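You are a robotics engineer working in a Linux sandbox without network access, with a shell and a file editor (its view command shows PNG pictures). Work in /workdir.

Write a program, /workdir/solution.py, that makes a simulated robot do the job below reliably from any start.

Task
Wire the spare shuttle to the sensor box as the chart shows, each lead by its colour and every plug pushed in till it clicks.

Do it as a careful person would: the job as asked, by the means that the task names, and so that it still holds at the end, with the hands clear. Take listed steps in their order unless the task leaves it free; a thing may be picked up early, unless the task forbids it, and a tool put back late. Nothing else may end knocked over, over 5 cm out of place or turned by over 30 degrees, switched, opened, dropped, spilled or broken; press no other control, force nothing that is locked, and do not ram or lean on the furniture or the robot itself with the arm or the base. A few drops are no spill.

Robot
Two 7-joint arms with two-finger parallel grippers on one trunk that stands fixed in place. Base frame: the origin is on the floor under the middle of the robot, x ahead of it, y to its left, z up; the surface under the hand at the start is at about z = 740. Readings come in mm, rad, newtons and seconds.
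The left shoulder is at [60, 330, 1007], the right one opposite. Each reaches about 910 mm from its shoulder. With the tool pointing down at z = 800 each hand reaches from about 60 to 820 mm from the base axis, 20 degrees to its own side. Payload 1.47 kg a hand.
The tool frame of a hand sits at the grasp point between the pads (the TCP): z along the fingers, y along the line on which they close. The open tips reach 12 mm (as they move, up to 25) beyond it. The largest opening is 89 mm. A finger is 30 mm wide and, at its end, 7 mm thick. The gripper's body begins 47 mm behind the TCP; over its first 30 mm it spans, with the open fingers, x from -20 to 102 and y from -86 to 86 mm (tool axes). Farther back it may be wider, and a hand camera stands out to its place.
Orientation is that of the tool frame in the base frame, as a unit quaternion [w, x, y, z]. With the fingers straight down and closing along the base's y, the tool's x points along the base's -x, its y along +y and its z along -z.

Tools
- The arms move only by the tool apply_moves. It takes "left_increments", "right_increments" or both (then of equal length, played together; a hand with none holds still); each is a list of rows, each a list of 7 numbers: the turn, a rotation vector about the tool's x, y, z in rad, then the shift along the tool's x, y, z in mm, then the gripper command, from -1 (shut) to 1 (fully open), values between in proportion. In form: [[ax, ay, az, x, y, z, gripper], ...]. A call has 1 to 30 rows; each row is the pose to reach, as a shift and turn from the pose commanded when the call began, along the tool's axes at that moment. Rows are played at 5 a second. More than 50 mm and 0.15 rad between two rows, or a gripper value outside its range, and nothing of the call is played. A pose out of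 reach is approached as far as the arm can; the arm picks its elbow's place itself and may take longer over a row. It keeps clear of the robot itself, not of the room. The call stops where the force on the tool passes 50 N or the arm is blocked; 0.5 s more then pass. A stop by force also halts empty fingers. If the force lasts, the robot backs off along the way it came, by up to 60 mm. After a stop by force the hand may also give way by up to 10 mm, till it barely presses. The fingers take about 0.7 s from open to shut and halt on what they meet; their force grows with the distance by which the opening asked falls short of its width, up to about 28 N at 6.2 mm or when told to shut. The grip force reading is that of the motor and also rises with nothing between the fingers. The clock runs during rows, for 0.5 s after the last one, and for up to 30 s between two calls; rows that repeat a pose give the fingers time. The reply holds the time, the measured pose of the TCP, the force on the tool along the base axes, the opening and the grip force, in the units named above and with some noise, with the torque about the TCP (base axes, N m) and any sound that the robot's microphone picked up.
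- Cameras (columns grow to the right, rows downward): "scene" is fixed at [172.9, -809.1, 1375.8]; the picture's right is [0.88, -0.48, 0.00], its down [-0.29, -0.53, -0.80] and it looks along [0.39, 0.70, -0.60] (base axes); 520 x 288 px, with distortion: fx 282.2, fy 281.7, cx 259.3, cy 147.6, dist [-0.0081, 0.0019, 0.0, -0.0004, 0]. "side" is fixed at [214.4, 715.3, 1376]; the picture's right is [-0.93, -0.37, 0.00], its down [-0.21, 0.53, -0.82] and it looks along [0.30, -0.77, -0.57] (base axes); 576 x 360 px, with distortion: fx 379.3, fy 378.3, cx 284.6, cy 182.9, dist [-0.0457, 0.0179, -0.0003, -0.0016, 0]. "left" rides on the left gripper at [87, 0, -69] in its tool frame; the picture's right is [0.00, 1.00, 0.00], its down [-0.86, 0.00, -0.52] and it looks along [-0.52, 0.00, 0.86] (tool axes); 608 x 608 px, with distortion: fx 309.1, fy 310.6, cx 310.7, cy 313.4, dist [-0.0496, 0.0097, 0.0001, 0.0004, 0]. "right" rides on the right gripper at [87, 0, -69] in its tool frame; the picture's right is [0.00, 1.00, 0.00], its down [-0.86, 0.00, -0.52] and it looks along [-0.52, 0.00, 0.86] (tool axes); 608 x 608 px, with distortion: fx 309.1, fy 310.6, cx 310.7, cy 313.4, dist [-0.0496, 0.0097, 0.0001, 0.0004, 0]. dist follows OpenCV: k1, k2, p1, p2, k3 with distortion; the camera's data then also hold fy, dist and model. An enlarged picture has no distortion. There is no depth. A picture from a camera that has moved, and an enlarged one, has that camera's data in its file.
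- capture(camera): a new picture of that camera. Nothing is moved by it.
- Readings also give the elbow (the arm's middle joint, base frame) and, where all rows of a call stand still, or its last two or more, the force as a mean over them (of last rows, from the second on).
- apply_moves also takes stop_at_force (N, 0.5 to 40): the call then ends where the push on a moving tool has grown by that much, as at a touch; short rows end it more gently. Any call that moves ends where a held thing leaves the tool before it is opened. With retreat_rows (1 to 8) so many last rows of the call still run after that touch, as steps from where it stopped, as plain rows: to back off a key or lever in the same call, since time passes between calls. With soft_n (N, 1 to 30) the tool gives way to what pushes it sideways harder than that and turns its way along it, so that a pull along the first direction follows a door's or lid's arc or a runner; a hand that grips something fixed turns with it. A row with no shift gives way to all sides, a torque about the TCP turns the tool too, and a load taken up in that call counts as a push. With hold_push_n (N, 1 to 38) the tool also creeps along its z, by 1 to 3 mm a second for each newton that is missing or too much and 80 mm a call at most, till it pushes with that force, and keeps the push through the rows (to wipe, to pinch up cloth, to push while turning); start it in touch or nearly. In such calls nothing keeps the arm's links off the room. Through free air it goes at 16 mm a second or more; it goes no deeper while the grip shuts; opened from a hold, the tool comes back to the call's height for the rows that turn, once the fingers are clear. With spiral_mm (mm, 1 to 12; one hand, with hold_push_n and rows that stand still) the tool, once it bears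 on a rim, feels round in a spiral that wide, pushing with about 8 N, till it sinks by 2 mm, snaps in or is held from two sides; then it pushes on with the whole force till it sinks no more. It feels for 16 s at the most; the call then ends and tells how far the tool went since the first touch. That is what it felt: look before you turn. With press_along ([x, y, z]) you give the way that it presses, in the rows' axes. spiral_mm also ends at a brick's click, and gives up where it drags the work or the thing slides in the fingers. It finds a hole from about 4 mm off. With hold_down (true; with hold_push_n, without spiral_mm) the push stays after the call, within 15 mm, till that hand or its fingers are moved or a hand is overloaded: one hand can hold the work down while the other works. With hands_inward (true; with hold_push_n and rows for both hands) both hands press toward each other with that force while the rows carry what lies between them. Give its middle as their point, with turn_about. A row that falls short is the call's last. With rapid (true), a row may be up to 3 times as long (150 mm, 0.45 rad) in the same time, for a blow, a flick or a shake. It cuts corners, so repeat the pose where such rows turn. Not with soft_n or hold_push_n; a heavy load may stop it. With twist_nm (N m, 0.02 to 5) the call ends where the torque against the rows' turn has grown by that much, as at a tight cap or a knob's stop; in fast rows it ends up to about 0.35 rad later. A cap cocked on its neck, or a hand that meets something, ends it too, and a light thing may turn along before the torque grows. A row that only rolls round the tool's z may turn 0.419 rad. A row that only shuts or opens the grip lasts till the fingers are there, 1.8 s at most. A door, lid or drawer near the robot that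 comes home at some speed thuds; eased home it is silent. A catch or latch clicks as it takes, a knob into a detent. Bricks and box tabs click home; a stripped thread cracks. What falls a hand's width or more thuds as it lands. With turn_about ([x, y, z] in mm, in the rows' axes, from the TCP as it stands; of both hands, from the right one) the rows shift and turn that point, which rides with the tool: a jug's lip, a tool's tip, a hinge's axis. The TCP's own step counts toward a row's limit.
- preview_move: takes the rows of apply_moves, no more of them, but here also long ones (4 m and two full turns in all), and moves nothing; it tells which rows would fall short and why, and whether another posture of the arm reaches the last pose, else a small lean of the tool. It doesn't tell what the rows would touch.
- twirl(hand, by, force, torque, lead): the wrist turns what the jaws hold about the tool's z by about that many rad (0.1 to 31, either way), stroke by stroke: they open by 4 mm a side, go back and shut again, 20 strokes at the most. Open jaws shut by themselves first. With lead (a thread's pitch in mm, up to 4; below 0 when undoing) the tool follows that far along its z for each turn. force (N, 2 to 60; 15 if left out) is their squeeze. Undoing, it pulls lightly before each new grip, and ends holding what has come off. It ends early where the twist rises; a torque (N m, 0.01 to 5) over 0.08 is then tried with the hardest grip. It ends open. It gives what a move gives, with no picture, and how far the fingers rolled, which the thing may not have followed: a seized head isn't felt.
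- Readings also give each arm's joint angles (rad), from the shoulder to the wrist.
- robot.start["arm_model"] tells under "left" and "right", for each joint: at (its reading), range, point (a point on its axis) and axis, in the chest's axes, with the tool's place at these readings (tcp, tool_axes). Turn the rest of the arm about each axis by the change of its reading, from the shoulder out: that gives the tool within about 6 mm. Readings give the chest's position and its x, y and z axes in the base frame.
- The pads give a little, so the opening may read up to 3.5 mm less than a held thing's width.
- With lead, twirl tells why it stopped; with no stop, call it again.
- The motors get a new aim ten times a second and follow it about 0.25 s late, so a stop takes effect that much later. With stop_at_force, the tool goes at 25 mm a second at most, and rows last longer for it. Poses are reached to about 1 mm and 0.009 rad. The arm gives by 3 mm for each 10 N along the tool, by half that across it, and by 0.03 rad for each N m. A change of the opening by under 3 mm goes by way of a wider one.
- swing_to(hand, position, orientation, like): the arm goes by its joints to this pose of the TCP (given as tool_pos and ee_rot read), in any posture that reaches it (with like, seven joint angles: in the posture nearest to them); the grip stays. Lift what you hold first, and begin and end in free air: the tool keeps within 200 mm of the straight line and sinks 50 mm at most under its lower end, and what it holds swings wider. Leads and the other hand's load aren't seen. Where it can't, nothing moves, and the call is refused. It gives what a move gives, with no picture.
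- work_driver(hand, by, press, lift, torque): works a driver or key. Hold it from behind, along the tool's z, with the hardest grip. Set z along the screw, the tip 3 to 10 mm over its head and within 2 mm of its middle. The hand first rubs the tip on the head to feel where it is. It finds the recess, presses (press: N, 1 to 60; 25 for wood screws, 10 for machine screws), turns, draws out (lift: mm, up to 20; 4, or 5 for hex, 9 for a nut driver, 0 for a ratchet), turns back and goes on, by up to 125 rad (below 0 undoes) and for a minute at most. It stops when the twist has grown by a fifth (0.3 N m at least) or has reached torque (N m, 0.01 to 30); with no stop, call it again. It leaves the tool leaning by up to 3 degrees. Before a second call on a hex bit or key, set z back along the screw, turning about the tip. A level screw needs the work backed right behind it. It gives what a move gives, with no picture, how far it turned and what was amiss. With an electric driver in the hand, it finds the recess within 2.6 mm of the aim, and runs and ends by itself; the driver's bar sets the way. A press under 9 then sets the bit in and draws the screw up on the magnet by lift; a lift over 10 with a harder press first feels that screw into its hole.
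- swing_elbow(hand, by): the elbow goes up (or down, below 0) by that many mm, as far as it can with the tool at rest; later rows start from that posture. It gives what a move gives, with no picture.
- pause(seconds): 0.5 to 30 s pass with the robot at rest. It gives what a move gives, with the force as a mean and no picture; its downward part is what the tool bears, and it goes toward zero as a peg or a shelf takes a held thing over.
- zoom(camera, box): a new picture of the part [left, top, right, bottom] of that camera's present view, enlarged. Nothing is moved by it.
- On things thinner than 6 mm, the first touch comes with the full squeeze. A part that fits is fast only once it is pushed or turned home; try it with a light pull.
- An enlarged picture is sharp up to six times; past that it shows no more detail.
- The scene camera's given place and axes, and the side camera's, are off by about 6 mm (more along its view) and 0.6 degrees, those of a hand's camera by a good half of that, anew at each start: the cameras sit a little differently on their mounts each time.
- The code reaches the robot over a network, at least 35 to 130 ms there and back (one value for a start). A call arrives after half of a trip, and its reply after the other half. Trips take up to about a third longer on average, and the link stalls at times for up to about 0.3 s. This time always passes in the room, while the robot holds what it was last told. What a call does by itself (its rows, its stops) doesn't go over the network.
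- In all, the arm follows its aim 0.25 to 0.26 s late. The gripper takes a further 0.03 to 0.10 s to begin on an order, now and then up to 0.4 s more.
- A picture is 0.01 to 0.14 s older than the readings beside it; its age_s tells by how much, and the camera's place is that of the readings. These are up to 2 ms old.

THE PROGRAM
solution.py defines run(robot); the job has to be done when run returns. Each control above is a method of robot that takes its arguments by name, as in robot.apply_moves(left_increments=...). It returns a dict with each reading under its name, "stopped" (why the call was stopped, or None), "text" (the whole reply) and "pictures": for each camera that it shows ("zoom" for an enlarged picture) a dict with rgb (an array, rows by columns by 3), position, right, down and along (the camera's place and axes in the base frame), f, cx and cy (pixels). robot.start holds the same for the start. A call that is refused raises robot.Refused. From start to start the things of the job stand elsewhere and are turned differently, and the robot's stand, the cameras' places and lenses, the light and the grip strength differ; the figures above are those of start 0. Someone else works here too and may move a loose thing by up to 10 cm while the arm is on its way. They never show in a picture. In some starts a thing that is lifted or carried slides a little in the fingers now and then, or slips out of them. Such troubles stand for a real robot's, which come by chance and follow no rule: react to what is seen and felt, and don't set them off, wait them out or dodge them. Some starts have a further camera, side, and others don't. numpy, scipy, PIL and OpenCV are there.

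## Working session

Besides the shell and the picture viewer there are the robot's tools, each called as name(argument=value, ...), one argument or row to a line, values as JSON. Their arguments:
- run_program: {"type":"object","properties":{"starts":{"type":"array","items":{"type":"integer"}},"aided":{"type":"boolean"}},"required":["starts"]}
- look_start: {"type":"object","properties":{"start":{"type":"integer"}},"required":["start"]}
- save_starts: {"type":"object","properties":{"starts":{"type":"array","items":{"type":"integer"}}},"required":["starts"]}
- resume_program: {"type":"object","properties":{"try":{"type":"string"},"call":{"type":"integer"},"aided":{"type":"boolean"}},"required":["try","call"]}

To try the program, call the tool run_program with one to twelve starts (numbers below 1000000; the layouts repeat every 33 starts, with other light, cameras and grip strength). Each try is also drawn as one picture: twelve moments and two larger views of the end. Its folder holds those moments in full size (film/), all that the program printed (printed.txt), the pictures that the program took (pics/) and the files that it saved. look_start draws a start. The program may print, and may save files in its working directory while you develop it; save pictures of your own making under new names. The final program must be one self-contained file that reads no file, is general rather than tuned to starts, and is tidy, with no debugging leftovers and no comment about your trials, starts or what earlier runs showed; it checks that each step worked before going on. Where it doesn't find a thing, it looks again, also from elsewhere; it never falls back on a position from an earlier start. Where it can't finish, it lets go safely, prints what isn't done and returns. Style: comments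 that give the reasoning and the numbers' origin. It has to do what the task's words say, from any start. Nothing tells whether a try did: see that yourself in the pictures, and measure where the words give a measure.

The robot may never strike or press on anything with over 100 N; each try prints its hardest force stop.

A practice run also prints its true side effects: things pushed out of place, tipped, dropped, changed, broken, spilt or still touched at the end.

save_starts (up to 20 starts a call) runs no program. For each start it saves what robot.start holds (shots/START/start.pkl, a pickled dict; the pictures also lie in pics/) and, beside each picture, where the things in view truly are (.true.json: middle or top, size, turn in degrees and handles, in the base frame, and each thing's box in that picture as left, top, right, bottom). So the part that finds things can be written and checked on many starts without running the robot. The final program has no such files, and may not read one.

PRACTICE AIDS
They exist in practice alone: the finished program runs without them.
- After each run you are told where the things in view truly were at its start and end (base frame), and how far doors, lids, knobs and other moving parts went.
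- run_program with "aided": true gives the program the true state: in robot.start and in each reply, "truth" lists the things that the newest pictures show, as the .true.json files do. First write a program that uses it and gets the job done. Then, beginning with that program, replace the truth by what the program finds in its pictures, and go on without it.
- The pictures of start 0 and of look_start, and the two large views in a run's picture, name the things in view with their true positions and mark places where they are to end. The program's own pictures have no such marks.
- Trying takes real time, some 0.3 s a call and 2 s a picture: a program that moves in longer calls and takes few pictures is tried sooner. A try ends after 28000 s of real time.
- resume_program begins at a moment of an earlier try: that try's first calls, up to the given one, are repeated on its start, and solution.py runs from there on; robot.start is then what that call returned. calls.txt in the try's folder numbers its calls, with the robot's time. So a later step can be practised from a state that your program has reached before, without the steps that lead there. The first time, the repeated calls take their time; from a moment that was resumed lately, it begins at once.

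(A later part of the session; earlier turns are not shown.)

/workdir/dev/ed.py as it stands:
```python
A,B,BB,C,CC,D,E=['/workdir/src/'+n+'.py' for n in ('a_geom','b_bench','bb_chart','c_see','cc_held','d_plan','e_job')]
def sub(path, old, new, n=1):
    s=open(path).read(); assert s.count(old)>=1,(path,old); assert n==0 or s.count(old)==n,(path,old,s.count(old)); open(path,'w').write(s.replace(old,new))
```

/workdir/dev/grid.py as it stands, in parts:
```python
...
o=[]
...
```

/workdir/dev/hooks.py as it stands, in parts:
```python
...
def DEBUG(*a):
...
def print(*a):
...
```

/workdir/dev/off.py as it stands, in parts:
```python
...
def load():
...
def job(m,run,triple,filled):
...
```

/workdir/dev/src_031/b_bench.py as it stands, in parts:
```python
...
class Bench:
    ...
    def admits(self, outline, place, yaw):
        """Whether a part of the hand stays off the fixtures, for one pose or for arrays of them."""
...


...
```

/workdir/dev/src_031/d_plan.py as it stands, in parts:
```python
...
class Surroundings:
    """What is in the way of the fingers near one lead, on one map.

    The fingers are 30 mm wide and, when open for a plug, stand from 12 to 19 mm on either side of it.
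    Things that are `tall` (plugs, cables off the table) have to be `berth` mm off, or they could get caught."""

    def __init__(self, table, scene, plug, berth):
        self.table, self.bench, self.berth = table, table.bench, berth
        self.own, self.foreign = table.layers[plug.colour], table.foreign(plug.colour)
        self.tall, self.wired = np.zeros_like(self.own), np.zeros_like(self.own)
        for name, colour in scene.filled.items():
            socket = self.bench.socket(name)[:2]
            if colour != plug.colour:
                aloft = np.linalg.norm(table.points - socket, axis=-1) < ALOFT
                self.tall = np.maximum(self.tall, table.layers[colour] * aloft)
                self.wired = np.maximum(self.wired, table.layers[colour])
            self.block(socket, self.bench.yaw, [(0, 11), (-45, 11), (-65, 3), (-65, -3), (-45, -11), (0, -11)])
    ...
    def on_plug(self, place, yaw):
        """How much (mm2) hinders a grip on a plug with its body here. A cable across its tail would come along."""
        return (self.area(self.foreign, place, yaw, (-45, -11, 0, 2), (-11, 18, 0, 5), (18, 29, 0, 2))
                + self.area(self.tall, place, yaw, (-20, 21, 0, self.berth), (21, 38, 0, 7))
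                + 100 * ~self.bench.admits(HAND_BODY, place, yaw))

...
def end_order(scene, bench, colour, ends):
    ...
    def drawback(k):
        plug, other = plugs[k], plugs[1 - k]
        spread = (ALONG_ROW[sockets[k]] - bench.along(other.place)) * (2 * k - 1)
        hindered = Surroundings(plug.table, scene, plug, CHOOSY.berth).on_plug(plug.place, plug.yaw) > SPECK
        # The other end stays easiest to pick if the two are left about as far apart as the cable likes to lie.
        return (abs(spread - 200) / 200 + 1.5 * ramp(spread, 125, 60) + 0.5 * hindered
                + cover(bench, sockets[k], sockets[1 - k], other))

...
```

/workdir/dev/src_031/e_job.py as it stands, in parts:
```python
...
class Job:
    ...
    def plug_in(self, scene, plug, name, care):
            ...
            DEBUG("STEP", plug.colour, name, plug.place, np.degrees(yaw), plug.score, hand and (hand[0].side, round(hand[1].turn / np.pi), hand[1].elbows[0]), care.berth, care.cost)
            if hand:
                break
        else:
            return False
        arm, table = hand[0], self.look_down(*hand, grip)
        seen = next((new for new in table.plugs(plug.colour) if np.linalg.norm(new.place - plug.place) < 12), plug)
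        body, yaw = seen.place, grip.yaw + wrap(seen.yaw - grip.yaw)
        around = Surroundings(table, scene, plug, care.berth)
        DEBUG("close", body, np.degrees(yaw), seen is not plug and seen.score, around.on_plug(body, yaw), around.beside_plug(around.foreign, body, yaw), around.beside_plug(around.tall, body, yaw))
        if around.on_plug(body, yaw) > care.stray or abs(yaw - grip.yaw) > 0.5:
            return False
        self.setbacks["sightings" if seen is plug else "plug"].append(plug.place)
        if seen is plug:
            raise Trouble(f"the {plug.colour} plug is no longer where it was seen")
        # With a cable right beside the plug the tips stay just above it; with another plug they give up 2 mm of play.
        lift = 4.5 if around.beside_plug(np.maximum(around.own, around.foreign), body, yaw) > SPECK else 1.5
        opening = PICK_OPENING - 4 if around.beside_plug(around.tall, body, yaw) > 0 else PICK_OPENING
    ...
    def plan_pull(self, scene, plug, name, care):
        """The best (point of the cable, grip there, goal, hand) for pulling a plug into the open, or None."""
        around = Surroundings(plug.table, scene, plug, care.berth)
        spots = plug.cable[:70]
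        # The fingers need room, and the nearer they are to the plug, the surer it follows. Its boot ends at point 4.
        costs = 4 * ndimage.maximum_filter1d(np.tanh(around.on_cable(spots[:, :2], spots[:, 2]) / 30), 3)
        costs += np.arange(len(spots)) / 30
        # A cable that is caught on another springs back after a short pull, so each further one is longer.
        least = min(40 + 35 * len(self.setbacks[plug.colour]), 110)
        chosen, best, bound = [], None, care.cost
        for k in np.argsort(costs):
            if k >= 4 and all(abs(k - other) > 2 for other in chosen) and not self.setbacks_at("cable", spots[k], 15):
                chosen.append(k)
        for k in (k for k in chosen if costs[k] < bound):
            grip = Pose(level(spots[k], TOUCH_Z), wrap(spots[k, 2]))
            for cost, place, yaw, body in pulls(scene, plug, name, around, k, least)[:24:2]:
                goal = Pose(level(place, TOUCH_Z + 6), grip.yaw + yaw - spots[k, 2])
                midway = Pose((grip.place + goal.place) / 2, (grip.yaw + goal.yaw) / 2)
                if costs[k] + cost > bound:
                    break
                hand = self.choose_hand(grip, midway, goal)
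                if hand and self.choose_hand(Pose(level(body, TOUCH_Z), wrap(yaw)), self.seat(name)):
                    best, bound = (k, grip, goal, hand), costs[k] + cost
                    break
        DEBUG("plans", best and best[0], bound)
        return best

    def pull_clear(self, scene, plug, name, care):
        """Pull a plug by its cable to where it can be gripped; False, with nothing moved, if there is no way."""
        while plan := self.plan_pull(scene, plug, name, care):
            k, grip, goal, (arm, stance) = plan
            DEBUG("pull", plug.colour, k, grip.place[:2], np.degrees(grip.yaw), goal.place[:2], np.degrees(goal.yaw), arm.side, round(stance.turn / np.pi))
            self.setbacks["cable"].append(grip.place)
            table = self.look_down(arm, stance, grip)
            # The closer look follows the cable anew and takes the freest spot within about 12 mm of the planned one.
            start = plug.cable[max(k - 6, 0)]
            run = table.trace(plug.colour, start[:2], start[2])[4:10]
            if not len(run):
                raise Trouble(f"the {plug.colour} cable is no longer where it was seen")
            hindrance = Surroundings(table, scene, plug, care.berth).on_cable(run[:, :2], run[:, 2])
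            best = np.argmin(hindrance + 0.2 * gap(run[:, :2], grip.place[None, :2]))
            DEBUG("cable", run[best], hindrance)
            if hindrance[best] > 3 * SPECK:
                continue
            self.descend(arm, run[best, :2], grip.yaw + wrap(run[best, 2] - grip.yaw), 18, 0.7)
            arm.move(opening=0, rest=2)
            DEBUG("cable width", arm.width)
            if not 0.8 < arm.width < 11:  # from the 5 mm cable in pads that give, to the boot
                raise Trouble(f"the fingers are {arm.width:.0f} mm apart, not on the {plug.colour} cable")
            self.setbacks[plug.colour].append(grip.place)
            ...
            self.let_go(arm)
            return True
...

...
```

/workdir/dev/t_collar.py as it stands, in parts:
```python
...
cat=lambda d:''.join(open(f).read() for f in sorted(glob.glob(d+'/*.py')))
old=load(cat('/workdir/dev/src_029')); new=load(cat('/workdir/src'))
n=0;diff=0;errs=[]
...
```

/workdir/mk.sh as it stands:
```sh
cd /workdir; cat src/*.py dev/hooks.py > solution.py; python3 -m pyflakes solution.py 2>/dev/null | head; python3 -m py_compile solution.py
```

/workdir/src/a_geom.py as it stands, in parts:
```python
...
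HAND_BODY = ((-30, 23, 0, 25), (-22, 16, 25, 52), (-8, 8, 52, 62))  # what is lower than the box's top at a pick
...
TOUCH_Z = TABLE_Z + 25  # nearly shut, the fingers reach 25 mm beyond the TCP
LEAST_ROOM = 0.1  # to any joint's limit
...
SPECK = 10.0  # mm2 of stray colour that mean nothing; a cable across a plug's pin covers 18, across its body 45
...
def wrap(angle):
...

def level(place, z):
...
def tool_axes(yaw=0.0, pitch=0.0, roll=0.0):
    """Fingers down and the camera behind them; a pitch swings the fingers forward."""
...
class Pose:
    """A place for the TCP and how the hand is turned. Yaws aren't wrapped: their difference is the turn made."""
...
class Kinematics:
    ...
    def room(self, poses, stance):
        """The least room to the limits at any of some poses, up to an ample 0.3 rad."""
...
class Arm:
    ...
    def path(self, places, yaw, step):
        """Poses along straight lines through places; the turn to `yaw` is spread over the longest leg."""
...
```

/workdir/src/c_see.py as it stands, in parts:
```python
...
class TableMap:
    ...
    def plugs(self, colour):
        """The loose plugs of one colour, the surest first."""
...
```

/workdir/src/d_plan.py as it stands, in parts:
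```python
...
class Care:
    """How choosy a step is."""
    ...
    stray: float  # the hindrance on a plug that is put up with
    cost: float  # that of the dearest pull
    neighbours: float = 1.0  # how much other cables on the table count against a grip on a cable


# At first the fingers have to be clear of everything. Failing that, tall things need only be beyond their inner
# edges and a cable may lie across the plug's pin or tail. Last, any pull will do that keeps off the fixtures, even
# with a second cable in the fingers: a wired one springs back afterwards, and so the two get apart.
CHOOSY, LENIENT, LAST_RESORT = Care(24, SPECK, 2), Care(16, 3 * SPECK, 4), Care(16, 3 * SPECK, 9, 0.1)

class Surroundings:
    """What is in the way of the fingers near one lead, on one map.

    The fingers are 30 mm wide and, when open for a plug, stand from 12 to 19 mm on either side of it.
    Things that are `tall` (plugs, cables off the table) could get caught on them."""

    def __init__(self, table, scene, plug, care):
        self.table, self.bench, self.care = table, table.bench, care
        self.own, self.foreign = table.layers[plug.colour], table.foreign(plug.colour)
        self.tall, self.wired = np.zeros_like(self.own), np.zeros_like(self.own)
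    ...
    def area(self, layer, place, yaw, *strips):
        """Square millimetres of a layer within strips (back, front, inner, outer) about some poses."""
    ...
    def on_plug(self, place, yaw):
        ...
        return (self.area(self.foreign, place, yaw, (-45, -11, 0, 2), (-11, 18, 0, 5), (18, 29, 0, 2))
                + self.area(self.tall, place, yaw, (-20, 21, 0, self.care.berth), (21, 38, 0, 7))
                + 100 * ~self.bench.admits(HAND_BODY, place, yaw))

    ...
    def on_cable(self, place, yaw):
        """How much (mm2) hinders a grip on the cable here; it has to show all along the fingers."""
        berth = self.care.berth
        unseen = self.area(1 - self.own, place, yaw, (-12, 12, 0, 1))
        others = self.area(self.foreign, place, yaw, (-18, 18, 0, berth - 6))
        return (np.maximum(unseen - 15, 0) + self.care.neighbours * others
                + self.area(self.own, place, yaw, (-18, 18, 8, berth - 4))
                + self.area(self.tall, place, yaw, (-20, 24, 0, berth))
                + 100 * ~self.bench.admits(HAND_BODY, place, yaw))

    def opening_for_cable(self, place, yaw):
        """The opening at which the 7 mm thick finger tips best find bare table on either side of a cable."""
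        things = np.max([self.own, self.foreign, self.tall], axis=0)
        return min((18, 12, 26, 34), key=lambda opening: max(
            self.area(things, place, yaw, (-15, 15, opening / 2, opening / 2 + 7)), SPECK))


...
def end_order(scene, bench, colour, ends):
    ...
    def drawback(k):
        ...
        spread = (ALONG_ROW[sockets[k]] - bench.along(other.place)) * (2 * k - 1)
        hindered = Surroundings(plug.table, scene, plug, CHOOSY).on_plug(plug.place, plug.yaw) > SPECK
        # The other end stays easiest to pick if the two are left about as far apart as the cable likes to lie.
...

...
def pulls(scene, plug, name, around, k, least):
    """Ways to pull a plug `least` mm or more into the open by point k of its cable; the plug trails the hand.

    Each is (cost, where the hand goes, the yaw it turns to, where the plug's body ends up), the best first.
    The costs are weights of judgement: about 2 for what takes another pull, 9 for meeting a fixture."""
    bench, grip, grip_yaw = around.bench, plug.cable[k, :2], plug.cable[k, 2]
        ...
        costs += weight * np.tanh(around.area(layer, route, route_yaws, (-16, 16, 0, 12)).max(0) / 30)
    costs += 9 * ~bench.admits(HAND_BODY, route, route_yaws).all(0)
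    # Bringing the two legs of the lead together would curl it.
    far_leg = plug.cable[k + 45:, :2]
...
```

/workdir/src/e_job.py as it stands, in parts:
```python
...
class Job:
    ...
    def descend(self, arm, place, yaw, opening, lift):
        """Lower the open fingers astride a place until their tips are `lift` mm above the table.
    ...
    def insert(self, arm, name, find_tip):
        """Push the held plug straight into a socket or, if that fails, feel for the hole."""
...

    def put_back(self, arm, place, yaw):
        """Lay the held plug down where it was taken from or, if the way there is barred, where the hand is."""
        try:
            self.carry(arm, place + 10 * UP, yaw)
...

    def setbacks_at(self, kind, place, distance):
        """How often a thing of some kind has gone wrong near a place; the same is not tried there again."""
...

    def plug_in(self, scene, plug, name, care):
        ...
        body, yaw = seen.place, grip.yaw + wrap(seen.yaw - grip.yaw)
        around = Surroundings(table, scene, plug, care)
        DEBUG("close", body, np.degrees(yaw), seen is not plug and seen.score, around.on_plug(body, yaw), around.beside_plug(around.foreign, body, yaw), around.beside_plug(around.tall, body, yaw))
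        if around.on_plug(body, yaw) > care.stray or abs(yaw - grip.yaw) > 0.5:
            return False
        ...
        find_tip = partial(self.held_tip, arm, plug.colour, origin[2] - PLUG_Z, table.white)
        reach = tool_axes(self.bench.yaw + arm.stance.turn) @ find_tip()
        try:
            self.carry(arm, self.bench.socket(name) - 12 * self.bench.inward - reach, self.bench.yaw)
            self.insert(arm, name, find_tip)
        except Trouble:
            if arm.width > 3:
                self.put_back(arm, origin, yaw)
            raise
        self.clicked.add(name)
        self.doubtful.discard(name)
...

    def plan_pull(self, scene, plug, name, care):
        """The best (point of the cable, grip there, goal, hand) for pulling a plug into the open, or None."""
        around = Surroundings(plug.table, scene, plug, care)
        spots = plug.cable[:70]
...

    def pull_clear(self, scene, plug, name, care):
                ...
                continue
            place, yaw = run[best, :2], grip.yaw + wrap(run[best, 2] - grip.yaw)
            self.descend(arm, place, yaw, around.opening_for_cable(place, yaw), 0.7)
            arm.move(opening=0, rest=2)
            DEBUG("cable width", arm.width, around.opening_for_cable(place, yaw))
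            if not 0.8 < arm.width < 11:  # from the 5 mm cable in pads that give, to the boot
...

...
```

View /tmp/g.png

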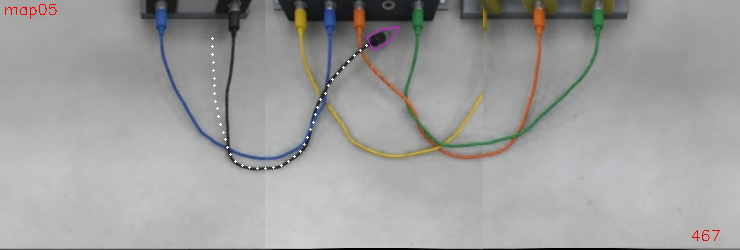

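```bash
cd /workdir && grep -n "^\[3[6-9][0-9] " runs/032_start19/log.txt | cut -c1-200; sed -n 376,395p runs/032_start19/calls.txt | cut -c1-200; cat dev/x_slip.py; cat dev/hooks.py
```

```text
101:[365 t597] SCENE ['1', '2', '3', '5', 'END SENSOR', 'HOME SENSOR', 'PART SENSOR', 'VALVE OUT'] [('bla', 0.83)] 2
102:[365 t597] harms {}
103:[365 t597] STEP black VALVE BACK [591.1 263. ] 12.52 1.0 ('left', 0, 0.7) 24 2
104:[369 t603] close [589.9 263.5] 12.59 1.0 0.0 0.0 0.0
105:[373 t611] descend 0.3 [-0.1  0.4] True
106:[376 t613] held 14.6 0.5 1.19 [] -1
107:[377 t620] carry [ 0.2 -1.1  0.7] 14.6 False 
108:[378 t620] held 14.6 1.0 1.28 [] -1
109:[384 t628] push False [10.7  0.3 -0.2] snap
110:[395 t645] SCENE ['1', '2', '3', '5', 'END SENSOR', 'HOME SENSOR', 'PART SENSOR', 'VALVE BACK', 'VALVE OUT'] [('bla', 0.83)] 1
111:[395 t645] harms {}
112:[395 t645] STEP black 4 [607.4  -7.3] -59.5 0.83 ('right', 0, 0.7) 24 2
113:[399 t650] close [600.9  -8.8] -37.0 0.97 333.26 30.72 106.66
114:[399 t650] plans None 2
115:[399 t650] STEP black 4 [607.4  -7.3] -59.5 0.83 ('right', 0, 0.7) 16 4
376 613.0 s zoom
377 619.5 s apply_moves
378 619.6 s zoom
379 620.8 s apply_moves
380 621.7 s apply_moves
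381 622.7 s apply_moves
382 623.6 s apply_moves
383 624.6 s apply_moves
384 628.1 s apply_moves
385 629.5 s apply_moves
386 635.7 s apply_moves
387 637.5 s swing_to
388 639.0 s apply_moves
389 639.1 s capture
390 640.6 s swing_to
391 641.8 s apply_moves
392 641.9 s capture
393 644.1 s swing_to
394 645.2 s apply_moves
395 645.3 s capture

_carry = Job.carry; _RNG = []
def _slip_carry(self, arm, goal, yaw, height=CARRY_Z):
    if not _RNG: _RNG.append(np.random.default_rng(int(abs(self.robot.start["left_tool_pos"][0]) * 10)))
    if height == CARRY_Z and arm.width > 13 and goal[2] > 790 and _RNG[0].random() < 0.3:
        f = _RNG[0].uniform(0.0, 1); start = arm.place
        arm.move(level(start, height), level(start + f * (goal - start), height), yaw=arm.yaw + f * (yaw - arm.yaw), step=12, stop_at_force=GENTLE)
        arm.move(opening=22, rest=3); arm.move(opening=0, rest=2)
        raise Trouble(f"injected slip at {f:.2f}, width {arm.width:.1f}")
    _carry(self, arm, goal, yaw, height)
Job.carry = _slip_carry


import builtins, pickle, time
np.set_printoptions(precision=1, suppress=True, linewidth=220)
_LOG = open('log.txt', 'w'); _N = [0, 0]; _JOB = []; _REC = []
def DEBUG(*a):
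    t = max((arm.reply.get('clock', 0) for arm in _JOB[0].arms.values())) if _JOB else 0
    builtins.print(f'[{_N[0]} t{t:.0f}]', *[round(float(v), 2) if isinstance(v, (float, np.floating)) else v for v in a], file=_LOG, flush=True)
def _count(robot):
    for name in ('apply_moves', 'swing_to', 'capture', 'zoom'):
        def wrapped(f=getattr(robot, name), **k):
            _N[0] += 1
            r = f(**k)
            if r.get('heard') and r['heard'] != 'snap': DEBUG('HEARD', r['heard'])
            if r.get('stopped') and 'as much as was asked' not in r['stopped']: DEBUG('NOTE stop', f.__name__, r['stopped'][:110])
            return r
        setattr(robot, name, wrapped)
def DEBUG_IF(c, *a):
    if c: DEBUG(*a)
def DEBUG_HELD(view, *a):
    DEBUG(*a)
    if a[-1] > 0 or abs(a[2]) > 3 or a[4]: cv2.imwrite(f'held{_N[0]}.jpg', view.rgb[..., ::-1])
def DEBUG_SCENE(scene, tables):
    looks = [(t.view, t) for t in tables]
    b = _JOB[0].bench; _N[1] += 1
    xs = np.arange(b.middle[0] + 30, b.middle[0] - 345, -1.5); ys = np.arange(b.middle[1] + 540, b.middle[1] - 570, -1.5)
    G = np.stack(np.broadcast_arrays(xs[:, None], ys[None], 745.), -1)
    k = np.argmin([np.abs(ys - v.place[1]) for v, _ in looks], 0); im = np.zeros(G.shape, np.uint8)
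    for i, (v, t) in enumerate(looks): im[:, k == i] = np.clip(v.sample(G) / t.white * 170, 0, 255)[:, k == i]
    px = lambda p: np.round(np.stack([ys[0] - p[..., 1], xs[0] - p[..., 0]], -1) / 1.5).astype(np.int32)
    for p in scene.plugs: cv2.polylines(im, [px(p.points(np.array([[-14, -11], [14, -11], [36, 0], [14, 11], [-14, 11]])))], 1, (255, 0, 255))
    for p in scene.plugs:
        for q in px(p.cable[::3, :2]): cv2.circle(im, tuple(map(int, q)), 1, (255, 255, 255), -1)
    cv2.putText(im, str(_N[0]), (690, 240), 0, .5, (255, 0, 0)); cv2.imwrite(f'map{_N[1]:02d}.jpg', im[..., ::-1])
    DEBUG('SCENE', sorted(scene.filled), [(p.colour[:3], round(float(p.score), 2)) for p in scene.plugs if p.score < .85], len(scene.plugs))
    pickle.dump(({s: a.mount for s, a in _JOB[0].arms.items()}, (b.middle, b.yaw)), open('cal.pkl', 'wb'))
_init = Job.__init__
def _job_init(self, robot):
    _count(robot); _init(self, robot); _JOB.append(self)
Job.__init__ = _job_init
def print(*a):
    DEBUG('PRINT', *a)
    if str(a[0]).startswith(('not done', 'all ten')): builtins.print(*a)
```

```bash
cd /workdir && cat > /tmp/e1.py <<'EOF'
import sys; sys.path.insert(0,'/workdir/dev')
from ed import *
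sub(D, "Care(16, 3 * SPECK, 9, 0.1)", "Care(16, 3 * SPECK, 15, 0.1)")
sub(D, "    costs += 9 * ~bench.admits(HAND_BODY, route, route_yaws).all(0)\n", "    costs[~bench.admits(HAND_BODY, route, route_yaws).all(0)] = np.inf\n")
sub(D, "The costs are weights of judgement: about 2 for what takes another pull, 9 for meeting a fixture.", "The costs are weights of judgement: about 2 for what takes another pull.")
EOF
python3 /tmp/e1.py && cat > dev/t2.py <<'EOF'
from off import *
m=load(); J,scene,maps=job(m,'033_start19',-3,set(m.ALONG_ROW)-{'4'})
p=scene.plugs[0]; print(p.place,len(p.cable),p.cable[-1],maps.index(p.table))
around=m.Surroundings(p.table,scene,p,m.LAST_RESORT)
print(np.c_[np.arange(70),p.cable[:70],around.on_cable(p.cable[:70,:2],p.cable[:70,2])][::2])
import time
for i in range(5):
    t=time.time(); r=J.plan_pull(scene,p,'4',m.LAST_RESORT); print(r and r[:3], time.time()-t)
    if not r: break
    J.setbacks['cable'].append(r[1].place)
EOF
cd dev && python3 t2.py
```

```text
['788_right.json', '791_left.json', '794_right.json']
[607.4  -7.1] 131 [612.4 209.3  -3.2] 2
[[  0.  597.4  10.2  -0.9 774.4]
 [  2.  592.6  16.6  -0.9 852. ]
 [  4.  587.5  22.8  -0.9 827.3]
 [  6.  582.2  28.7  -0.8 728.8]
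 [  8.  576.8  34.7  -0.8 481.1]
 [ 10.  571.2  40.3  -0.8 276.1]
 [ 12.  565.4  45.8  -0.7 134.1]
 [ 14.  559.4  51.2  -0.7 123.6]
 [ 16.  553.5  56.5  -0.7 170.4]
 [ 18.  547.3  61.6  -0.6 158.6]
 [ 20.  540.7  66.1  -0.6 227.7]
 [ 22.  533.9  70.3  -0.4 262.9]
 [ 24.  526.2  72.5  -0.4 309.1]
 [ 26.  519.2  75.7  -0.5 310.9]
 [ 28.  512.8  80.5  -0.6 321.9]
 [ 30.  506.   84.7  -0.4 323.4]
 [ 32.  498.2  86.2  -0.3 257.5]
 [ 34.  490.4  88.   -0.3 229.6]
 [ 36.  482.9  90.7  -0.3 167. ]
 [ 38.  475.4  93.6  -0.4 123.6]
 [ 40.  467.9  96.4  -0.4  71.5]
 [ 42.  460.5  99.5  -0.4  52.6]
 [ 44.  453.  101.9  -0.4  44.6]
 [ 46.  445.6 104.8  -0.5  27.5]
 [ 48.  439.1 109.5  -0.7  14. ]
 [ 50.  433.4 115.1  -0.8  11.7]
 [ 52.  428.4 121.4  -0.9   8.8]
 [ 54.  423.7 127.8  -1.    4.9]
 [ 56.  419.5 134.6  -1.1   1.4]
 [ 58.  416.5 142.   -1.3   0. ]
 [ 60.  414.8 149.9  -1.4   0. ]
 [ 62.  414.  157.8  -1.5   0. ]
 [ 64.  413.3 165.8  -1.5   0. ]
 [ 66.  413.1 173.8  -1.6   0. ]
 [ 68.  413.8 181.7  -1.7   0. ]]
 dbg plans 52 10.478681785466264
(np.int64(52), Pose(place=array([428.4, 121.4, 765. ]), yaw=np.float64(-0.9162978572970188), pitch=0.0, roll=0.0), Pose(place=array([420.1, 184.6, 771. ]), yaw=np.float64(-0.7969402865772751), pitch=0.0, roll=0.0)) 1.2534940242767334
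 dbg plans 48 10.914843411606155
(np.int64(48), Pose(place=array([439.1, 109.5, 765. ]), yaw=np.float64(-0.6965846470689412), pitch=0.0, roll=0.0), Pose(place=array([442.1, 342.8, 771. ]), yaw=np.float64(-1.129341967465177), pitch=0.0, roll=0.0)) 1.0454156398773193
 dbg plans 42 10.946399135592078
(np.int64(42), Pose(place=array([460.5,  99.5, 765. ]), yaw=np.float64(-0.35098604331176597), pitch=0.0, roll=0.0), Pose(place=array([386.5, 153.2, 771. ]), yaw=np.float64(-0.6276932488880944), pitch=0.0, roll=0.0)) 0.7408511638641357
 dbg plans 58 11.004372090324251
(np.int64(58), Pose(place=array([416.5, 142. , 765. ]), yaw=np.float64(-1.2671066290197932), pitch=0.0, roll=0.0), Pose(place=array([444.7, 253.2, 771. ]), yaw=np.float64(-1.0120910342136211), pitch=0.0, roll=0.0)) 0.5686883926391602
 dbg plans 62 11.63443232565872
(np.int64(62), Pose(place=array([414. , 157.8, 765. ]), yaw=np.float64(-1.4765491211664705), pitch=0.0, roll=0.0), Pose(place=array([455.5, 260.8, 771. ]), yaw=np.float64(-1.0549483253399043), pitch=0.0, roll=0.0)) 0.43054986000061035
```

```bash
cd /workdir && grep -n "LAST_RESORT = \|np.inf$\|weights of judgement" src/d_plan.py && sh mk.sh && python3 dev/res.py 032_start19 386 && tail -8 solution.py | cut -c1-160; ls runs | tail -3
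```

```text
45:CHOOSY, LENIENT, LAST_RESORT = Care(24, SPECK, 2), Care(16, 3 * SPECK, 4), Care(16, 3 * SPECK, 15, 0.1)
208:    The costs are weights of judgement: about 2 for what takes another pull."""
227:    costs[~bench.admits(HAND_BODY, route, route_yaws).all(0)] = np.inf
    job.wiring = dict(yellow=("1", "HOME SENSOR"), blue=("2", "VALVE OUT"), orange=("3", "PART SENSOR"), black=("4", "VALVE BACK"), green=("5", "END SENSOR"))
    job.colour_of = {n: c for c, e in job.wiring.items() for n in e}
    return job
def run(robot):
    job = resumed(robot)
    try: job.wire()
    except Trouble as t: print(t)
    job.hands_off(); builtins.print(len(job.clicked), "in")
032_start3
032_start7
033_start19
```

resume_program(
  try="032_start19",
  call=386,
)

```text
start 19: the program ran to its end; ended at 1447 s after 500 calls; force stops 0; side effects: none; picture: runs/034_start19/film.png
truly, at the start (base frame, mm): yellow lead middle [425.0, 35.0, 744.0]; yellow plug middle [570.0, 81.0, 747.0], turned -97.0 degrees; yellow plug middle [554.0, -47.0, 747.0], turned -97.0 degrees; blue lead middle [378.0, 165.0, 743.0]; blue plug middle [452.0, 297.0, 747.0], turned -57.0 degrees; blue plug middle [528.0, 194.0, 747.0], turned -58.0 degrees; orange lead middle [443.0, -116.0, 743.0]; orange plug middle [594.0, -99.0, 747.0], turned -108.0 degrees; orange plug middle [554.0, -220.0, 747.0], turned -108.0 degrees; black lead middle [439.0, 184.0, 744.0]; black plug middle [576.0, 251.0, 747.0], turned -89.0 degrees; black plug middle [578.0, 124.0, 747.0], turned -86.0 degrees; green lead middle [338.0, -291.0, 742.0]; green plug middle [483.0, -244.0, 747.0], turned -96.0 degrees; green plug middle [469.0, -370.0, 747.0], turned -96.0 degrees
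truly, at the end (base frame, mm): yellow lead middle [497.0, -48.0, 758.0]; yellow plug middle [619.0, 100.0, 779.0], turned -89.0 degrees; yellow plug middle [620.0, -175.0, 780.0], turned -90.0 degrees; blue lead middle [491.0, 192.0, 758.0]; blue plug middle [619.0, 319.0, 780.0], turned -88.0 degrees; blue plug middle [617.0, 62.0, 780.0], turned -93.0 degrees; orange lead middle [502.0, -125.0, 757.0]; orange plug middle [619.0, 21.0, 780.0], turned -91.0 degrees; orange plug middle [620.0, -255.0, 780.0], turned -90.0 degrees; black lead middle [480.0, 169.0, 757.0]; black plug middle [619.0, 220.0, 780.0], turned -90.0 degrees; black plug middle [556.0, -5.0, 754.0], turned -157.0 degrees; green lead middle [498.0, -185.0, 759.0]; green plug middle [620.0, -60.0, 780.0], turned -90.0 degrees; green plug middle [620.0, -335.0, 780.0], turned -90.0 degrees; wiring chart middle [835.0, -13.0, 899.0], turned -83.0 degrees
9 in
```

```bash
cd /workdir && grep -v "harms\|close\|STEP\|plans None\|TROUBLE" runs/034_start19/log.txt | head -70 | cut -c1-200; python3 dev/grid.py /tmp/g.png 2 1.0 runs/034_start19/map0[1-8].jpg
```

```text
[395 t645] SCENE ['1', '2', '3', '5', 'END SENSOR', 'HOME SENSOR', 'PART SENSOR', 'VALVE BACK', 'VALVE OUT'] [('bla', 0.82)] 1
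[405 t655] plans 51 10.12
[405 t655] pull black 51 [430.1 115.7] -49.6 [420.3 178.2] -44.68 left 0
[409 t664] cable [423.7 126.2  -1. ] [11.7 10.3  8.8  7.3  5.6  3.7]
[413 t671] descend -0.5 [ 0.5 -0.3] True
[415 t674] cable width 4.9 34
[416 t676] carry [  3.9 -28.8  12.7] 4.9 True 
[417 t678] PRINT the lead was held back or left the fingers on its way; looking again
[429 t696] SCENE ['1', '2', '3', '5', 'END SENSOR', 'HOME SENSOR', 'PART SENSOR', 'VALVE BACK', 'VALVE OUT'] [] 1
[439 t706] plans 12 7.37
[439 t706] pull black 12 [562.6  48.1] -50.27 [423.4 -10.3] -0.08 right 0
[442 t709] PRINT the black cable is no longer where it was seen; looking again
[451 t719] SCENE ['1', '2', '3', '5', 'END SENSOR', 'HOME SENSOR', 'PART SENSOR', 'VALVE BACK', 'VALVE OUT'] [] 1
[461 t729] plans 46 12.82
[461 t729] pull black 46 [456.5  98.9] -35.73 [376.7 161.4] -38.07 left 0
[465 t737] PRINT the black cable is no longer where it was seen; looking again
[474 t747] SCENE ['1', '2', '3', '5', 'END SENSOR', 'HOME SENSOR', 'PART SENSOR', 'VALVE BACK', 'VALVE OUT'] [] 1
[481 t754] plans 49 12.86
[481 t754] pull black 49 [444.6 109.2] -45.93 [402.6 206.8] -48.32 left 0
[485 t762] cable [436.2 117.5  -0.7] [52.1 52.2 51.6 44.9 36.  29.3]
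[489 t769] descend 2.6 [-0.7 -1. ] True
[491 t776] cable width 5.4 18
[492 t778] carry [ 30.5 -81.9  12.2] 5.4 True 
[493 t780] PRINT the lead was held back or left the fingers on its way; looking again
[505 t799] SCENE ['1', '2', '3', '5', 'END SENSOR', 'HOME SENSOR', 'PART SENSOR', 'VALVE BACK', 'VALVE OUT'] [('bla', 0.83)] 1
[512 t806] plans 53 12.21
[512 t806] pull black 53 [424.  130.4] -57.91 [459.4 353.1] -69.91 left 2
[517 t819] cable [424.6 131.1  -1. ] [15.9 15.6 15.5 15.4 15.  14. ]
[521 t826] descend 0.1 [ 0.2 -0.2] True
[523 t828] cable width 5.8 26
[524 t831] carry [ -27.9 -196.4   12. ] 5.8 True 
[525 t833] PRINT the lead was held back or left the fingers on its way; looking again
[539 t859] SCENE ['1', '2', '3', '5', 'END SENSOR', 'HOME SENSOR', 'PART SENSOR', 'VALVE BACK', 'VALVE OUT'] [] 1
[547 t872] descend 5.2 [-0.8  0.1] False
[549 t873] held 14.9 12.6 0.39 ['orange'] -1
[549 t873] PRINT the orange lead is caught on the black plug; looking again
[561 t893] SCENE ['1', '2', '3', '5', 'END SENSOR', 'HOME SENSOR', 'PART SENSOR', 'VALVE BACK', 'VALVE OUT'] [] 1
[561 t893] plans 14 8.01
[561 t893] pull black 14 [546.8  53.6] -52.12 [403.  -46.5] 10.85 right 0
[565 t900] PRINT the black cable is no longer where it was seen; looking again
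[574 t911] SCENE ['1', '2', '3', '5', 'END SENSOR', 'HOME SENSOR', 'PART SENSOR', 'VALVE BACK', 'VALVE OUT'] [] 1
[574 t911] plans 57 13.48
[574 t911] pull black 57 [415.4 154.9] -69.64 [489.  333.3] -74.34 left 2
[579 t924] cable [412.3 166.6  -1.3] [15.1 13.8 12.  10.4  8.8  7.4]
[583 t931] descend 3.4 [-0.1 -0.2] True
[585 t934] cable width 0.1 34
[585 t934] PRINT the fingers are 0 mm apart, not on the black cable; looking again
[599 t959] SCENE ['1', '2', '3', '5', 'END SENSOR', 'HOME SENSOR', 'PART SENSOR', 'VALVE BACK', 'VALVE OUT'] [] 1
[599 t959] plans 62 14.1
[599 t959] pull black 62 [409.5 171.9] -87.45 [494.4 355.8] -75.85 left 2
[604 t972] cable [409.5 172.   -1.5] [1.3 0.1 0.  0.  0.  0. ]
[608 t979] descend 3.8 [ 0.7 -0.3] True
[610 t981] cable width 0.0 12
[610 t981] PRINT the fingers are 0 mm apart, not on the black cable; looking again
[624 t1007] SCENE ['1', '2', '3', '5', 'END SENSOR', 'HOME SENSOR', 'PART SENSOR', 'VALVE BACK', 'VALVE OUT'] [] 1
[624 t1007] PRINT no loose plug can be got at; looking again
[633 t1017] SCENE ['1', '2', '3', '5', 'END SENSOR', 'HOME SENSOR', 'PART SENSOR', 'VALVE BACK', 'VALVE OUT'] [] 1
[641 t1029] descend 0.4 [0.2 0.2] True
[644 t1032] held 14.4 11.8 0.23 ['orange'] -1
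[644 t1032] PRINT the orange lead is caught on the black plug; looking again
[656 t1051] SCENE ['1', '2', '3', '5', 'END SENSOR', 'HOME SENSOR', 'PART SENSOR', 'VALVE BACK', 'VALVE OUT'] [] 1
[656 t1051] plans 11 4.53
[656 t1051] pull black 11 [549.9  41.6] -50.77 [442.5  28.6] -15.42 right 0
[660 t1059] PRINT the black cable is no longer where it was seen; looking again
[669 t1070] SCENE ['1', '2', '3', '5', 'END SENSOR', 'HOME SENSOR', 'PART SENSOR', 'VALVE BACK', 'VALVE OUT'] [] 1
[669 t1070] plans 15 7.68
[669 t1070] pull black 15 [539.7  53.7] -47.3 [407.6 -29.6] 5.95 right 0
[673 t1078] PRINT the black cable is no longer where it was seen; looking again
[682 t1088] SCENE ['1', '2', '3', '5', 'END SENSOR', 'HOME SENSOR', 'PART SENSOR', 'VALVE BACK', 'VALVE OUT'] [] 1
[682 t1088] plans 38 9.0
```

View /tmp/g.png

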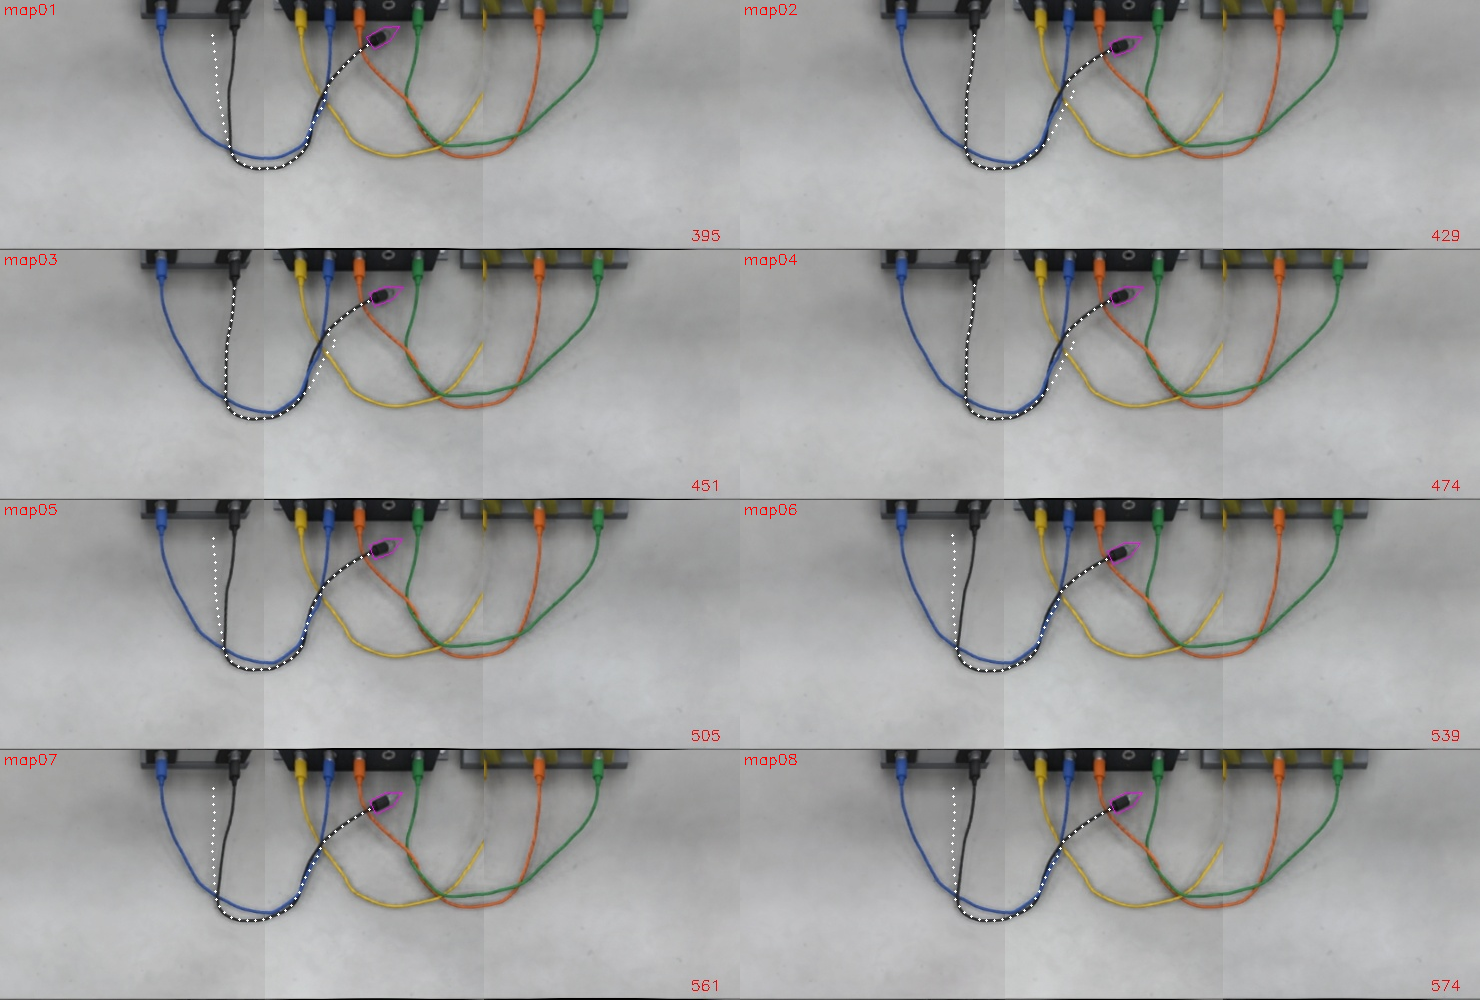

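```bash
cd /workdir && ls runs/034_start19/ | head -60 | tr '\n' ' '; ls runs/034_start19/pics | tr '\n' ' ' | cut -c1-1500; cat > dev/slides.py <<'EOF'
import glob,re,sys,numpy as np
for run in sys.argv[1:]:
  for f in sorted(glob.glob(f'/workdir/runs/{run}_start*/log.txt')):
    last=None; d=[]
    for l in open(f):
        m=re.search(r'\] held (\S+) (\S+)',l)
        if 'STEP' in l: last=None
        if m:
            if last is not None: d.append(round(float(m[2])-last,1))
            last=float(m[2])
    print(f.split('/')[-2], max(map(abs,d),default=None), end='; ')
EOF
echo; python3 dev/slides.py 024 029 031
```

```text
cal.pkl calls.txt film film.png held549.jpg held644.jpg log.txt map01.jpg map02.jpg map03.jpg map04.jpg map05.jpg map06.jpg map07.jpg map08.jpg map09.jpg map10.jpg map11.jpg map12.jpg map13.jpg map14.jpg map15.jpg map16.jpg map17.jpg map18.jpg map19.jpg map20.jpg map21.jpg pics printed.txt solution.py 437_left.json 437_left.png 440_right.json 440_right.png 443_right.json 443_right.png 447_right.json 447_right.png 450_right.json 450_right.png 453_right.json 453_right.png 458_left.json 458_left.png 472_left.json 472_left.png 475_right.json 475_right.png 479_right.json 479_right.png 483_right.json 483_right.png 486_right.json 486_right.png 489_right.json 489_right.png 492_right.json 492_right.png 495_right.json 495_right.png 498_left.json 498_left.png 501_right.json 501_right.png 505_right.json 505_right.png 508_right.json 508_right.png 511_right.json 511_right.png 516_left.json 516_left.png 519_left.json 519_left.png 522_right.json 522_right.png 525_right.json 525_right.png 529_right.json 529_right.png 532_right.json 532_right.png 536_left.json 536_left.png 551_left.json 551_left.png 554_right.json 554_right.png 557_right.json 557_right.png 561_right.json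 561_right.png 564_right.json 564_right.png 570_left.json 570_left.png 586_left.json 586_left.png 589_right.json 589_right.png 592_right.json 592_right.png 597_right.json 597_right.png 603_zoom.json 603_zoom.png 609_right.json 609_right.png 612_left.json 612_left.png 615_right.json 615_right.png 619_right.json 619_right.png 622_right.json 622_right.png 626_left.json 626_left.png 629_right.json 629_right.png 634_left.json 634_left.png 648_left.json 648_left.png 652_right.json 652_right.png 655_right.json 655_right.png 660_left.json 660_left.png 674_left.json 674_left.png 677_right.json 677_right.png 681_right.json 681_right.p

024_start36 2.1; 024_start37 1.4; 024_start39 1.3; 024_start40 2.2; 024_start41 1.7; 024_start43 1.2; 024_start47 0.8; 024_start52 1.0; 024_start59 1.4; 024_start60 0.9; 024_start61 1.4; 024_start63 1.4; 029_start66 0.8; 029_start67 1.3; 029_start68 0.8; 029_start71 0.8; 029_start75 1.2; 029_start77 0.9; 029_start78 1.0; 029_start79 1.8; 029_start81 1.3; 029_start82 0.9; 029_start83 2.1; 029_start84 1.3; 031_start115 0.4; 031_start72 1.2; 031_start86 1.5; 031_start87 1.0; 031_start88 0.6; 031_start89 1.4; 031_start90 1.4; 031_start91 1.2; 031_start95 1.7; 031_start96 1.7; 031_start97 0.9; 031_start98 1.8; 
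```

```bash
cd /workdir && python3 - <<'EOF'
import cv2,numpy as np
a=cv2.imread('runs/034_start19/pics/597_right.png')[::-1,::-1]
b=cv2.imread('runs/034_start19/pics/603_zoom.png')[::-1,::-1]
b=cv2.resize(b,(608,608))
c=cv2.resize(a[150:450,150:450],(608,608),interpolation=cv2.INTER_CUBIC)
cv2.imwrite('/tmp/g.png',np.hstack([c,b]))
EOF
```

```text
(no output)
```

View /tmp/g.png

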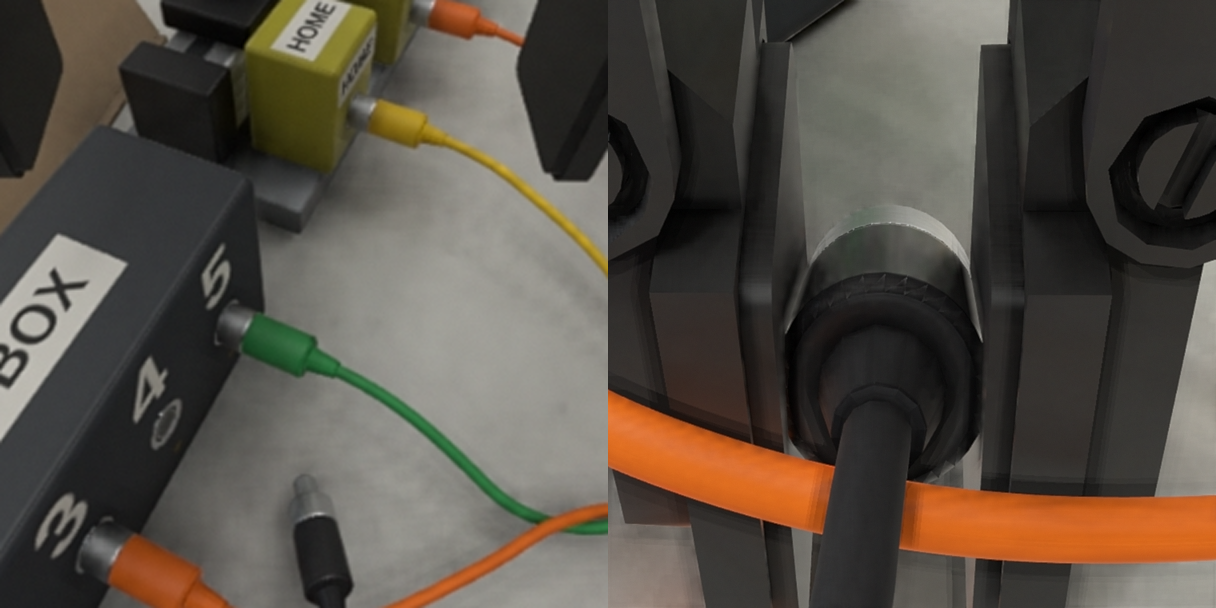

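```bash
cd /workdir && cat > /tmp/e2.py <<'EOF'
import sys; sys.path.insert(0,'/workdir/dev')
from ed import *
# back to the simpler Care and the fixed opening for a cable
sub(D, '''    cost: float  # that of the dearest pull
    neighbours: float = 1.0  # how much other cables on the table count against a grip on a cable
''', '''    cost: float  # that of the dearest pull
''')
sub(D, '''Last, any pull will do that keeps off the fixtures, even
# with a second cable in the fingers: a wired one springs back afterwards, and so the two get apart.
''', '''Last, almost any pull will do.
''')
sub(D, "Care(16, 3 * SPECK, 15, 0.1)", "Care(16, 3 * SPECK, 15)")
sub(D, '''    Things that are `tall` (plugs, cables off the table) could get caught on them."""

    def __init__(self, table, scene, plug, care):
        self.table, self.bench, self.care = table, table.bench, care
''', '''    Things that are `tall` (plugs, cables off the table) have to be `berth` mm off, or they could get caught."""

    def __init__(self, table, scene, plug, berth):
        self.table, self.bench, self.berth = table, table.bench, berth
''')
sub(D, "(-20, 21, 0, self.care.berth)", "(-20, 21, 0, self.berth)")
sub(D, '''        berth = self.care.berth
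        unseen = self.area(1 - self.own, place, yaw, (-12, 12, 0, 1))
        others = self.area(self.foreign, place, yaw, (-18, 18, 0, berth - 6))
        return (np.maximum(unseen - 15, 0) + self.care.neighbours * others
                + self.area(self.own, place, yaw, (-18, 18, 8, berth - 4))
                + self.area(self.tall, place, yaw, (-20, 24, 0, berth))
                + 100 * ~self.bench.admits(HAND_BODY, place, yaw))

    def opening_for_cable(self, place, yaw):
        """The opening at which the 7 mm thick finger tips best find bare table on either side of a cable."""
        things = np.max([self.own, self.foreign, self.tall], axis=0)
        return min((18, 12, 26, 34), key=lambda opening: max(
            self.area(things, place, yaw, (-15, 15, opening / 2, opening / 2 + 7)), SPECK))
''', '''        unseen = self.area(1 - self.own, place, yaw, (-12, 12, 0, 1))
        return (np.maximum(unseen - 15, 0) + self.area(self.foreign, place, yaw, (-18, 18, 0, self.berth - 6))
                + self.area(self.own, place, yaw, (-18, 18, 8, self.berth - 4))
                + self.area(self.tall, place, yaw, (-20, 24, 0, self.berth))
                + 100 * ~self.bench.admits(HAND_BODY, place, yaw))
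''')
sub(D, "Surroundings(plug.table, scene, plug, CHOOSY)", "Surroundings(plug.table, scene, plug, CHOOSY.berth)")
sub(E, '''        around = Surroundings(table, scene, plug, care)
        DEBUG("close"''', '''        around = Surroundings(table, scene, plug, care.berth)
        DEBUG("close"''')
sub(E, "around = Surroundings(plug.table, scene, plug, care)", "around = Surroundings(plug.table, scene, plug, care.berth)")
sub(E, '''            around = Surroundings(table, scene, plug, care)
            hindrance = around.on_cable(run[:, :2], run[:, 2])
''', '''            hindrance = Surroundings(table, scene, plug, care.berth).on_cable(run[:, :2], run[:, 2])
''')
sub(E, '''            place, yaw = run[best, :2], grip.yaw + wrap(run[best, 2] - grip.yaw)
            self.descend(arm, place, yaw, around.opening_for_cable(place, yaw), 0.7)
''', '''            self.descend(arm, run[best, :2], grip.yaw + wrap(run[best, 2] - grip.yaw), 18, 0.7)
''')
sub(E, 'DEBUG("cable width", arm.width, around.opening_for_cable(place, yaw))', 'DEBUG("cable width", arm.width)')
# lifting a hooked plug off
sub(E, '''    def put_back(self, arm, place, yaw):
        """Lay the held plug down where it was taken from or, if the way there is barred, where the hand is."""
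''', '''    def put_down(self, arm, place, yaw):
        """Lay the held plug down at a place or, if the way there is barred, where the hand is."""
''')
sub(E, '''    def setbacks_at(self''', '''    def put_aside(self, arm, scene, plug, name):
        """Lift the held plug off whatever it lies on and lay it down in the open, if the hand can get there."""
        around = Surroundings(plug.table, scene, plug, CHOOSY.berth)
        for _, _, yaw, body in pulls(scene, plug, name, around, 0, 70)[:30]:
            goal = Pose(level(body, TOUCH_Z + 6), arm.yaw + wrap(yaw - arm.yaw))
            if arm.kinematics.room([goal], arm.stance) > LEAST_ROOM:
                DEBUG("NOTE put aside", goal.place, np.degrees(goal.yaw))
                self.put_down(arm, goal.place, goal.yaw)
                return

    def setbacks_at(self''')
sub(E, '''        reach = tool_axes(self.bench.yaw + arm.stance.turn) @ find_tip()
        try:
''', '''        try:
            reach = tool_axes(self.bench.yaw + arm.stance.turn) @ find_tip()
        except Trouble:
            # A plug that hangs nose down over another cable sits badly, and pulls only hook it on that cable.
            if arm.width > 13 and self.setbacks[plug.colour]:
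                self.put_aside(arm, scene, plug, name)
            raise
        try:
''')
sub(E, "self.put_back(arm, origin, yaw)", "self.put_down(arm, origin, yaw)")
EOF
python3 /tmp/e2.py && sh mk.sh && python3 dev/res.py 032_start19 386; grep -h -c "caught on\|sits badly" runs/0{24,29,31}_start*/log.txt | tr '\n' ' '; grep -h "PRINT" runs/0{24,29,31}_start*/log.txt | grep -v "chart:\|all ten" | sed 's/^[^]]*] //' | sort | uniq -c
```

```text
0 0 0 0 0 0 0 0 0 0 0 0 0 0 0 0 0 0 0 0 2 0 0 0 0 0 0 0 0 0 0 0 0 0 0 0       1 PRINT the blue plug sits badly in the fingers; looking again
      1 PRINT the fingers are 0 mm apart, not on the black cable; looking again
      1 PRINT the fingers met something 10 mm above the table; looking again
      1 PRINT the fingers met something 13 mm above the table; looking again
      2 PRINT the fingers met something 14 mm above the table; looking again
      1 PRINT the green plug is no longer where it was seen; looking again
      3 PRINT the lead was held back or left the fingers on its way; looking again
      3 PRINT the orange cable is no longer where it was seen; looking again
```

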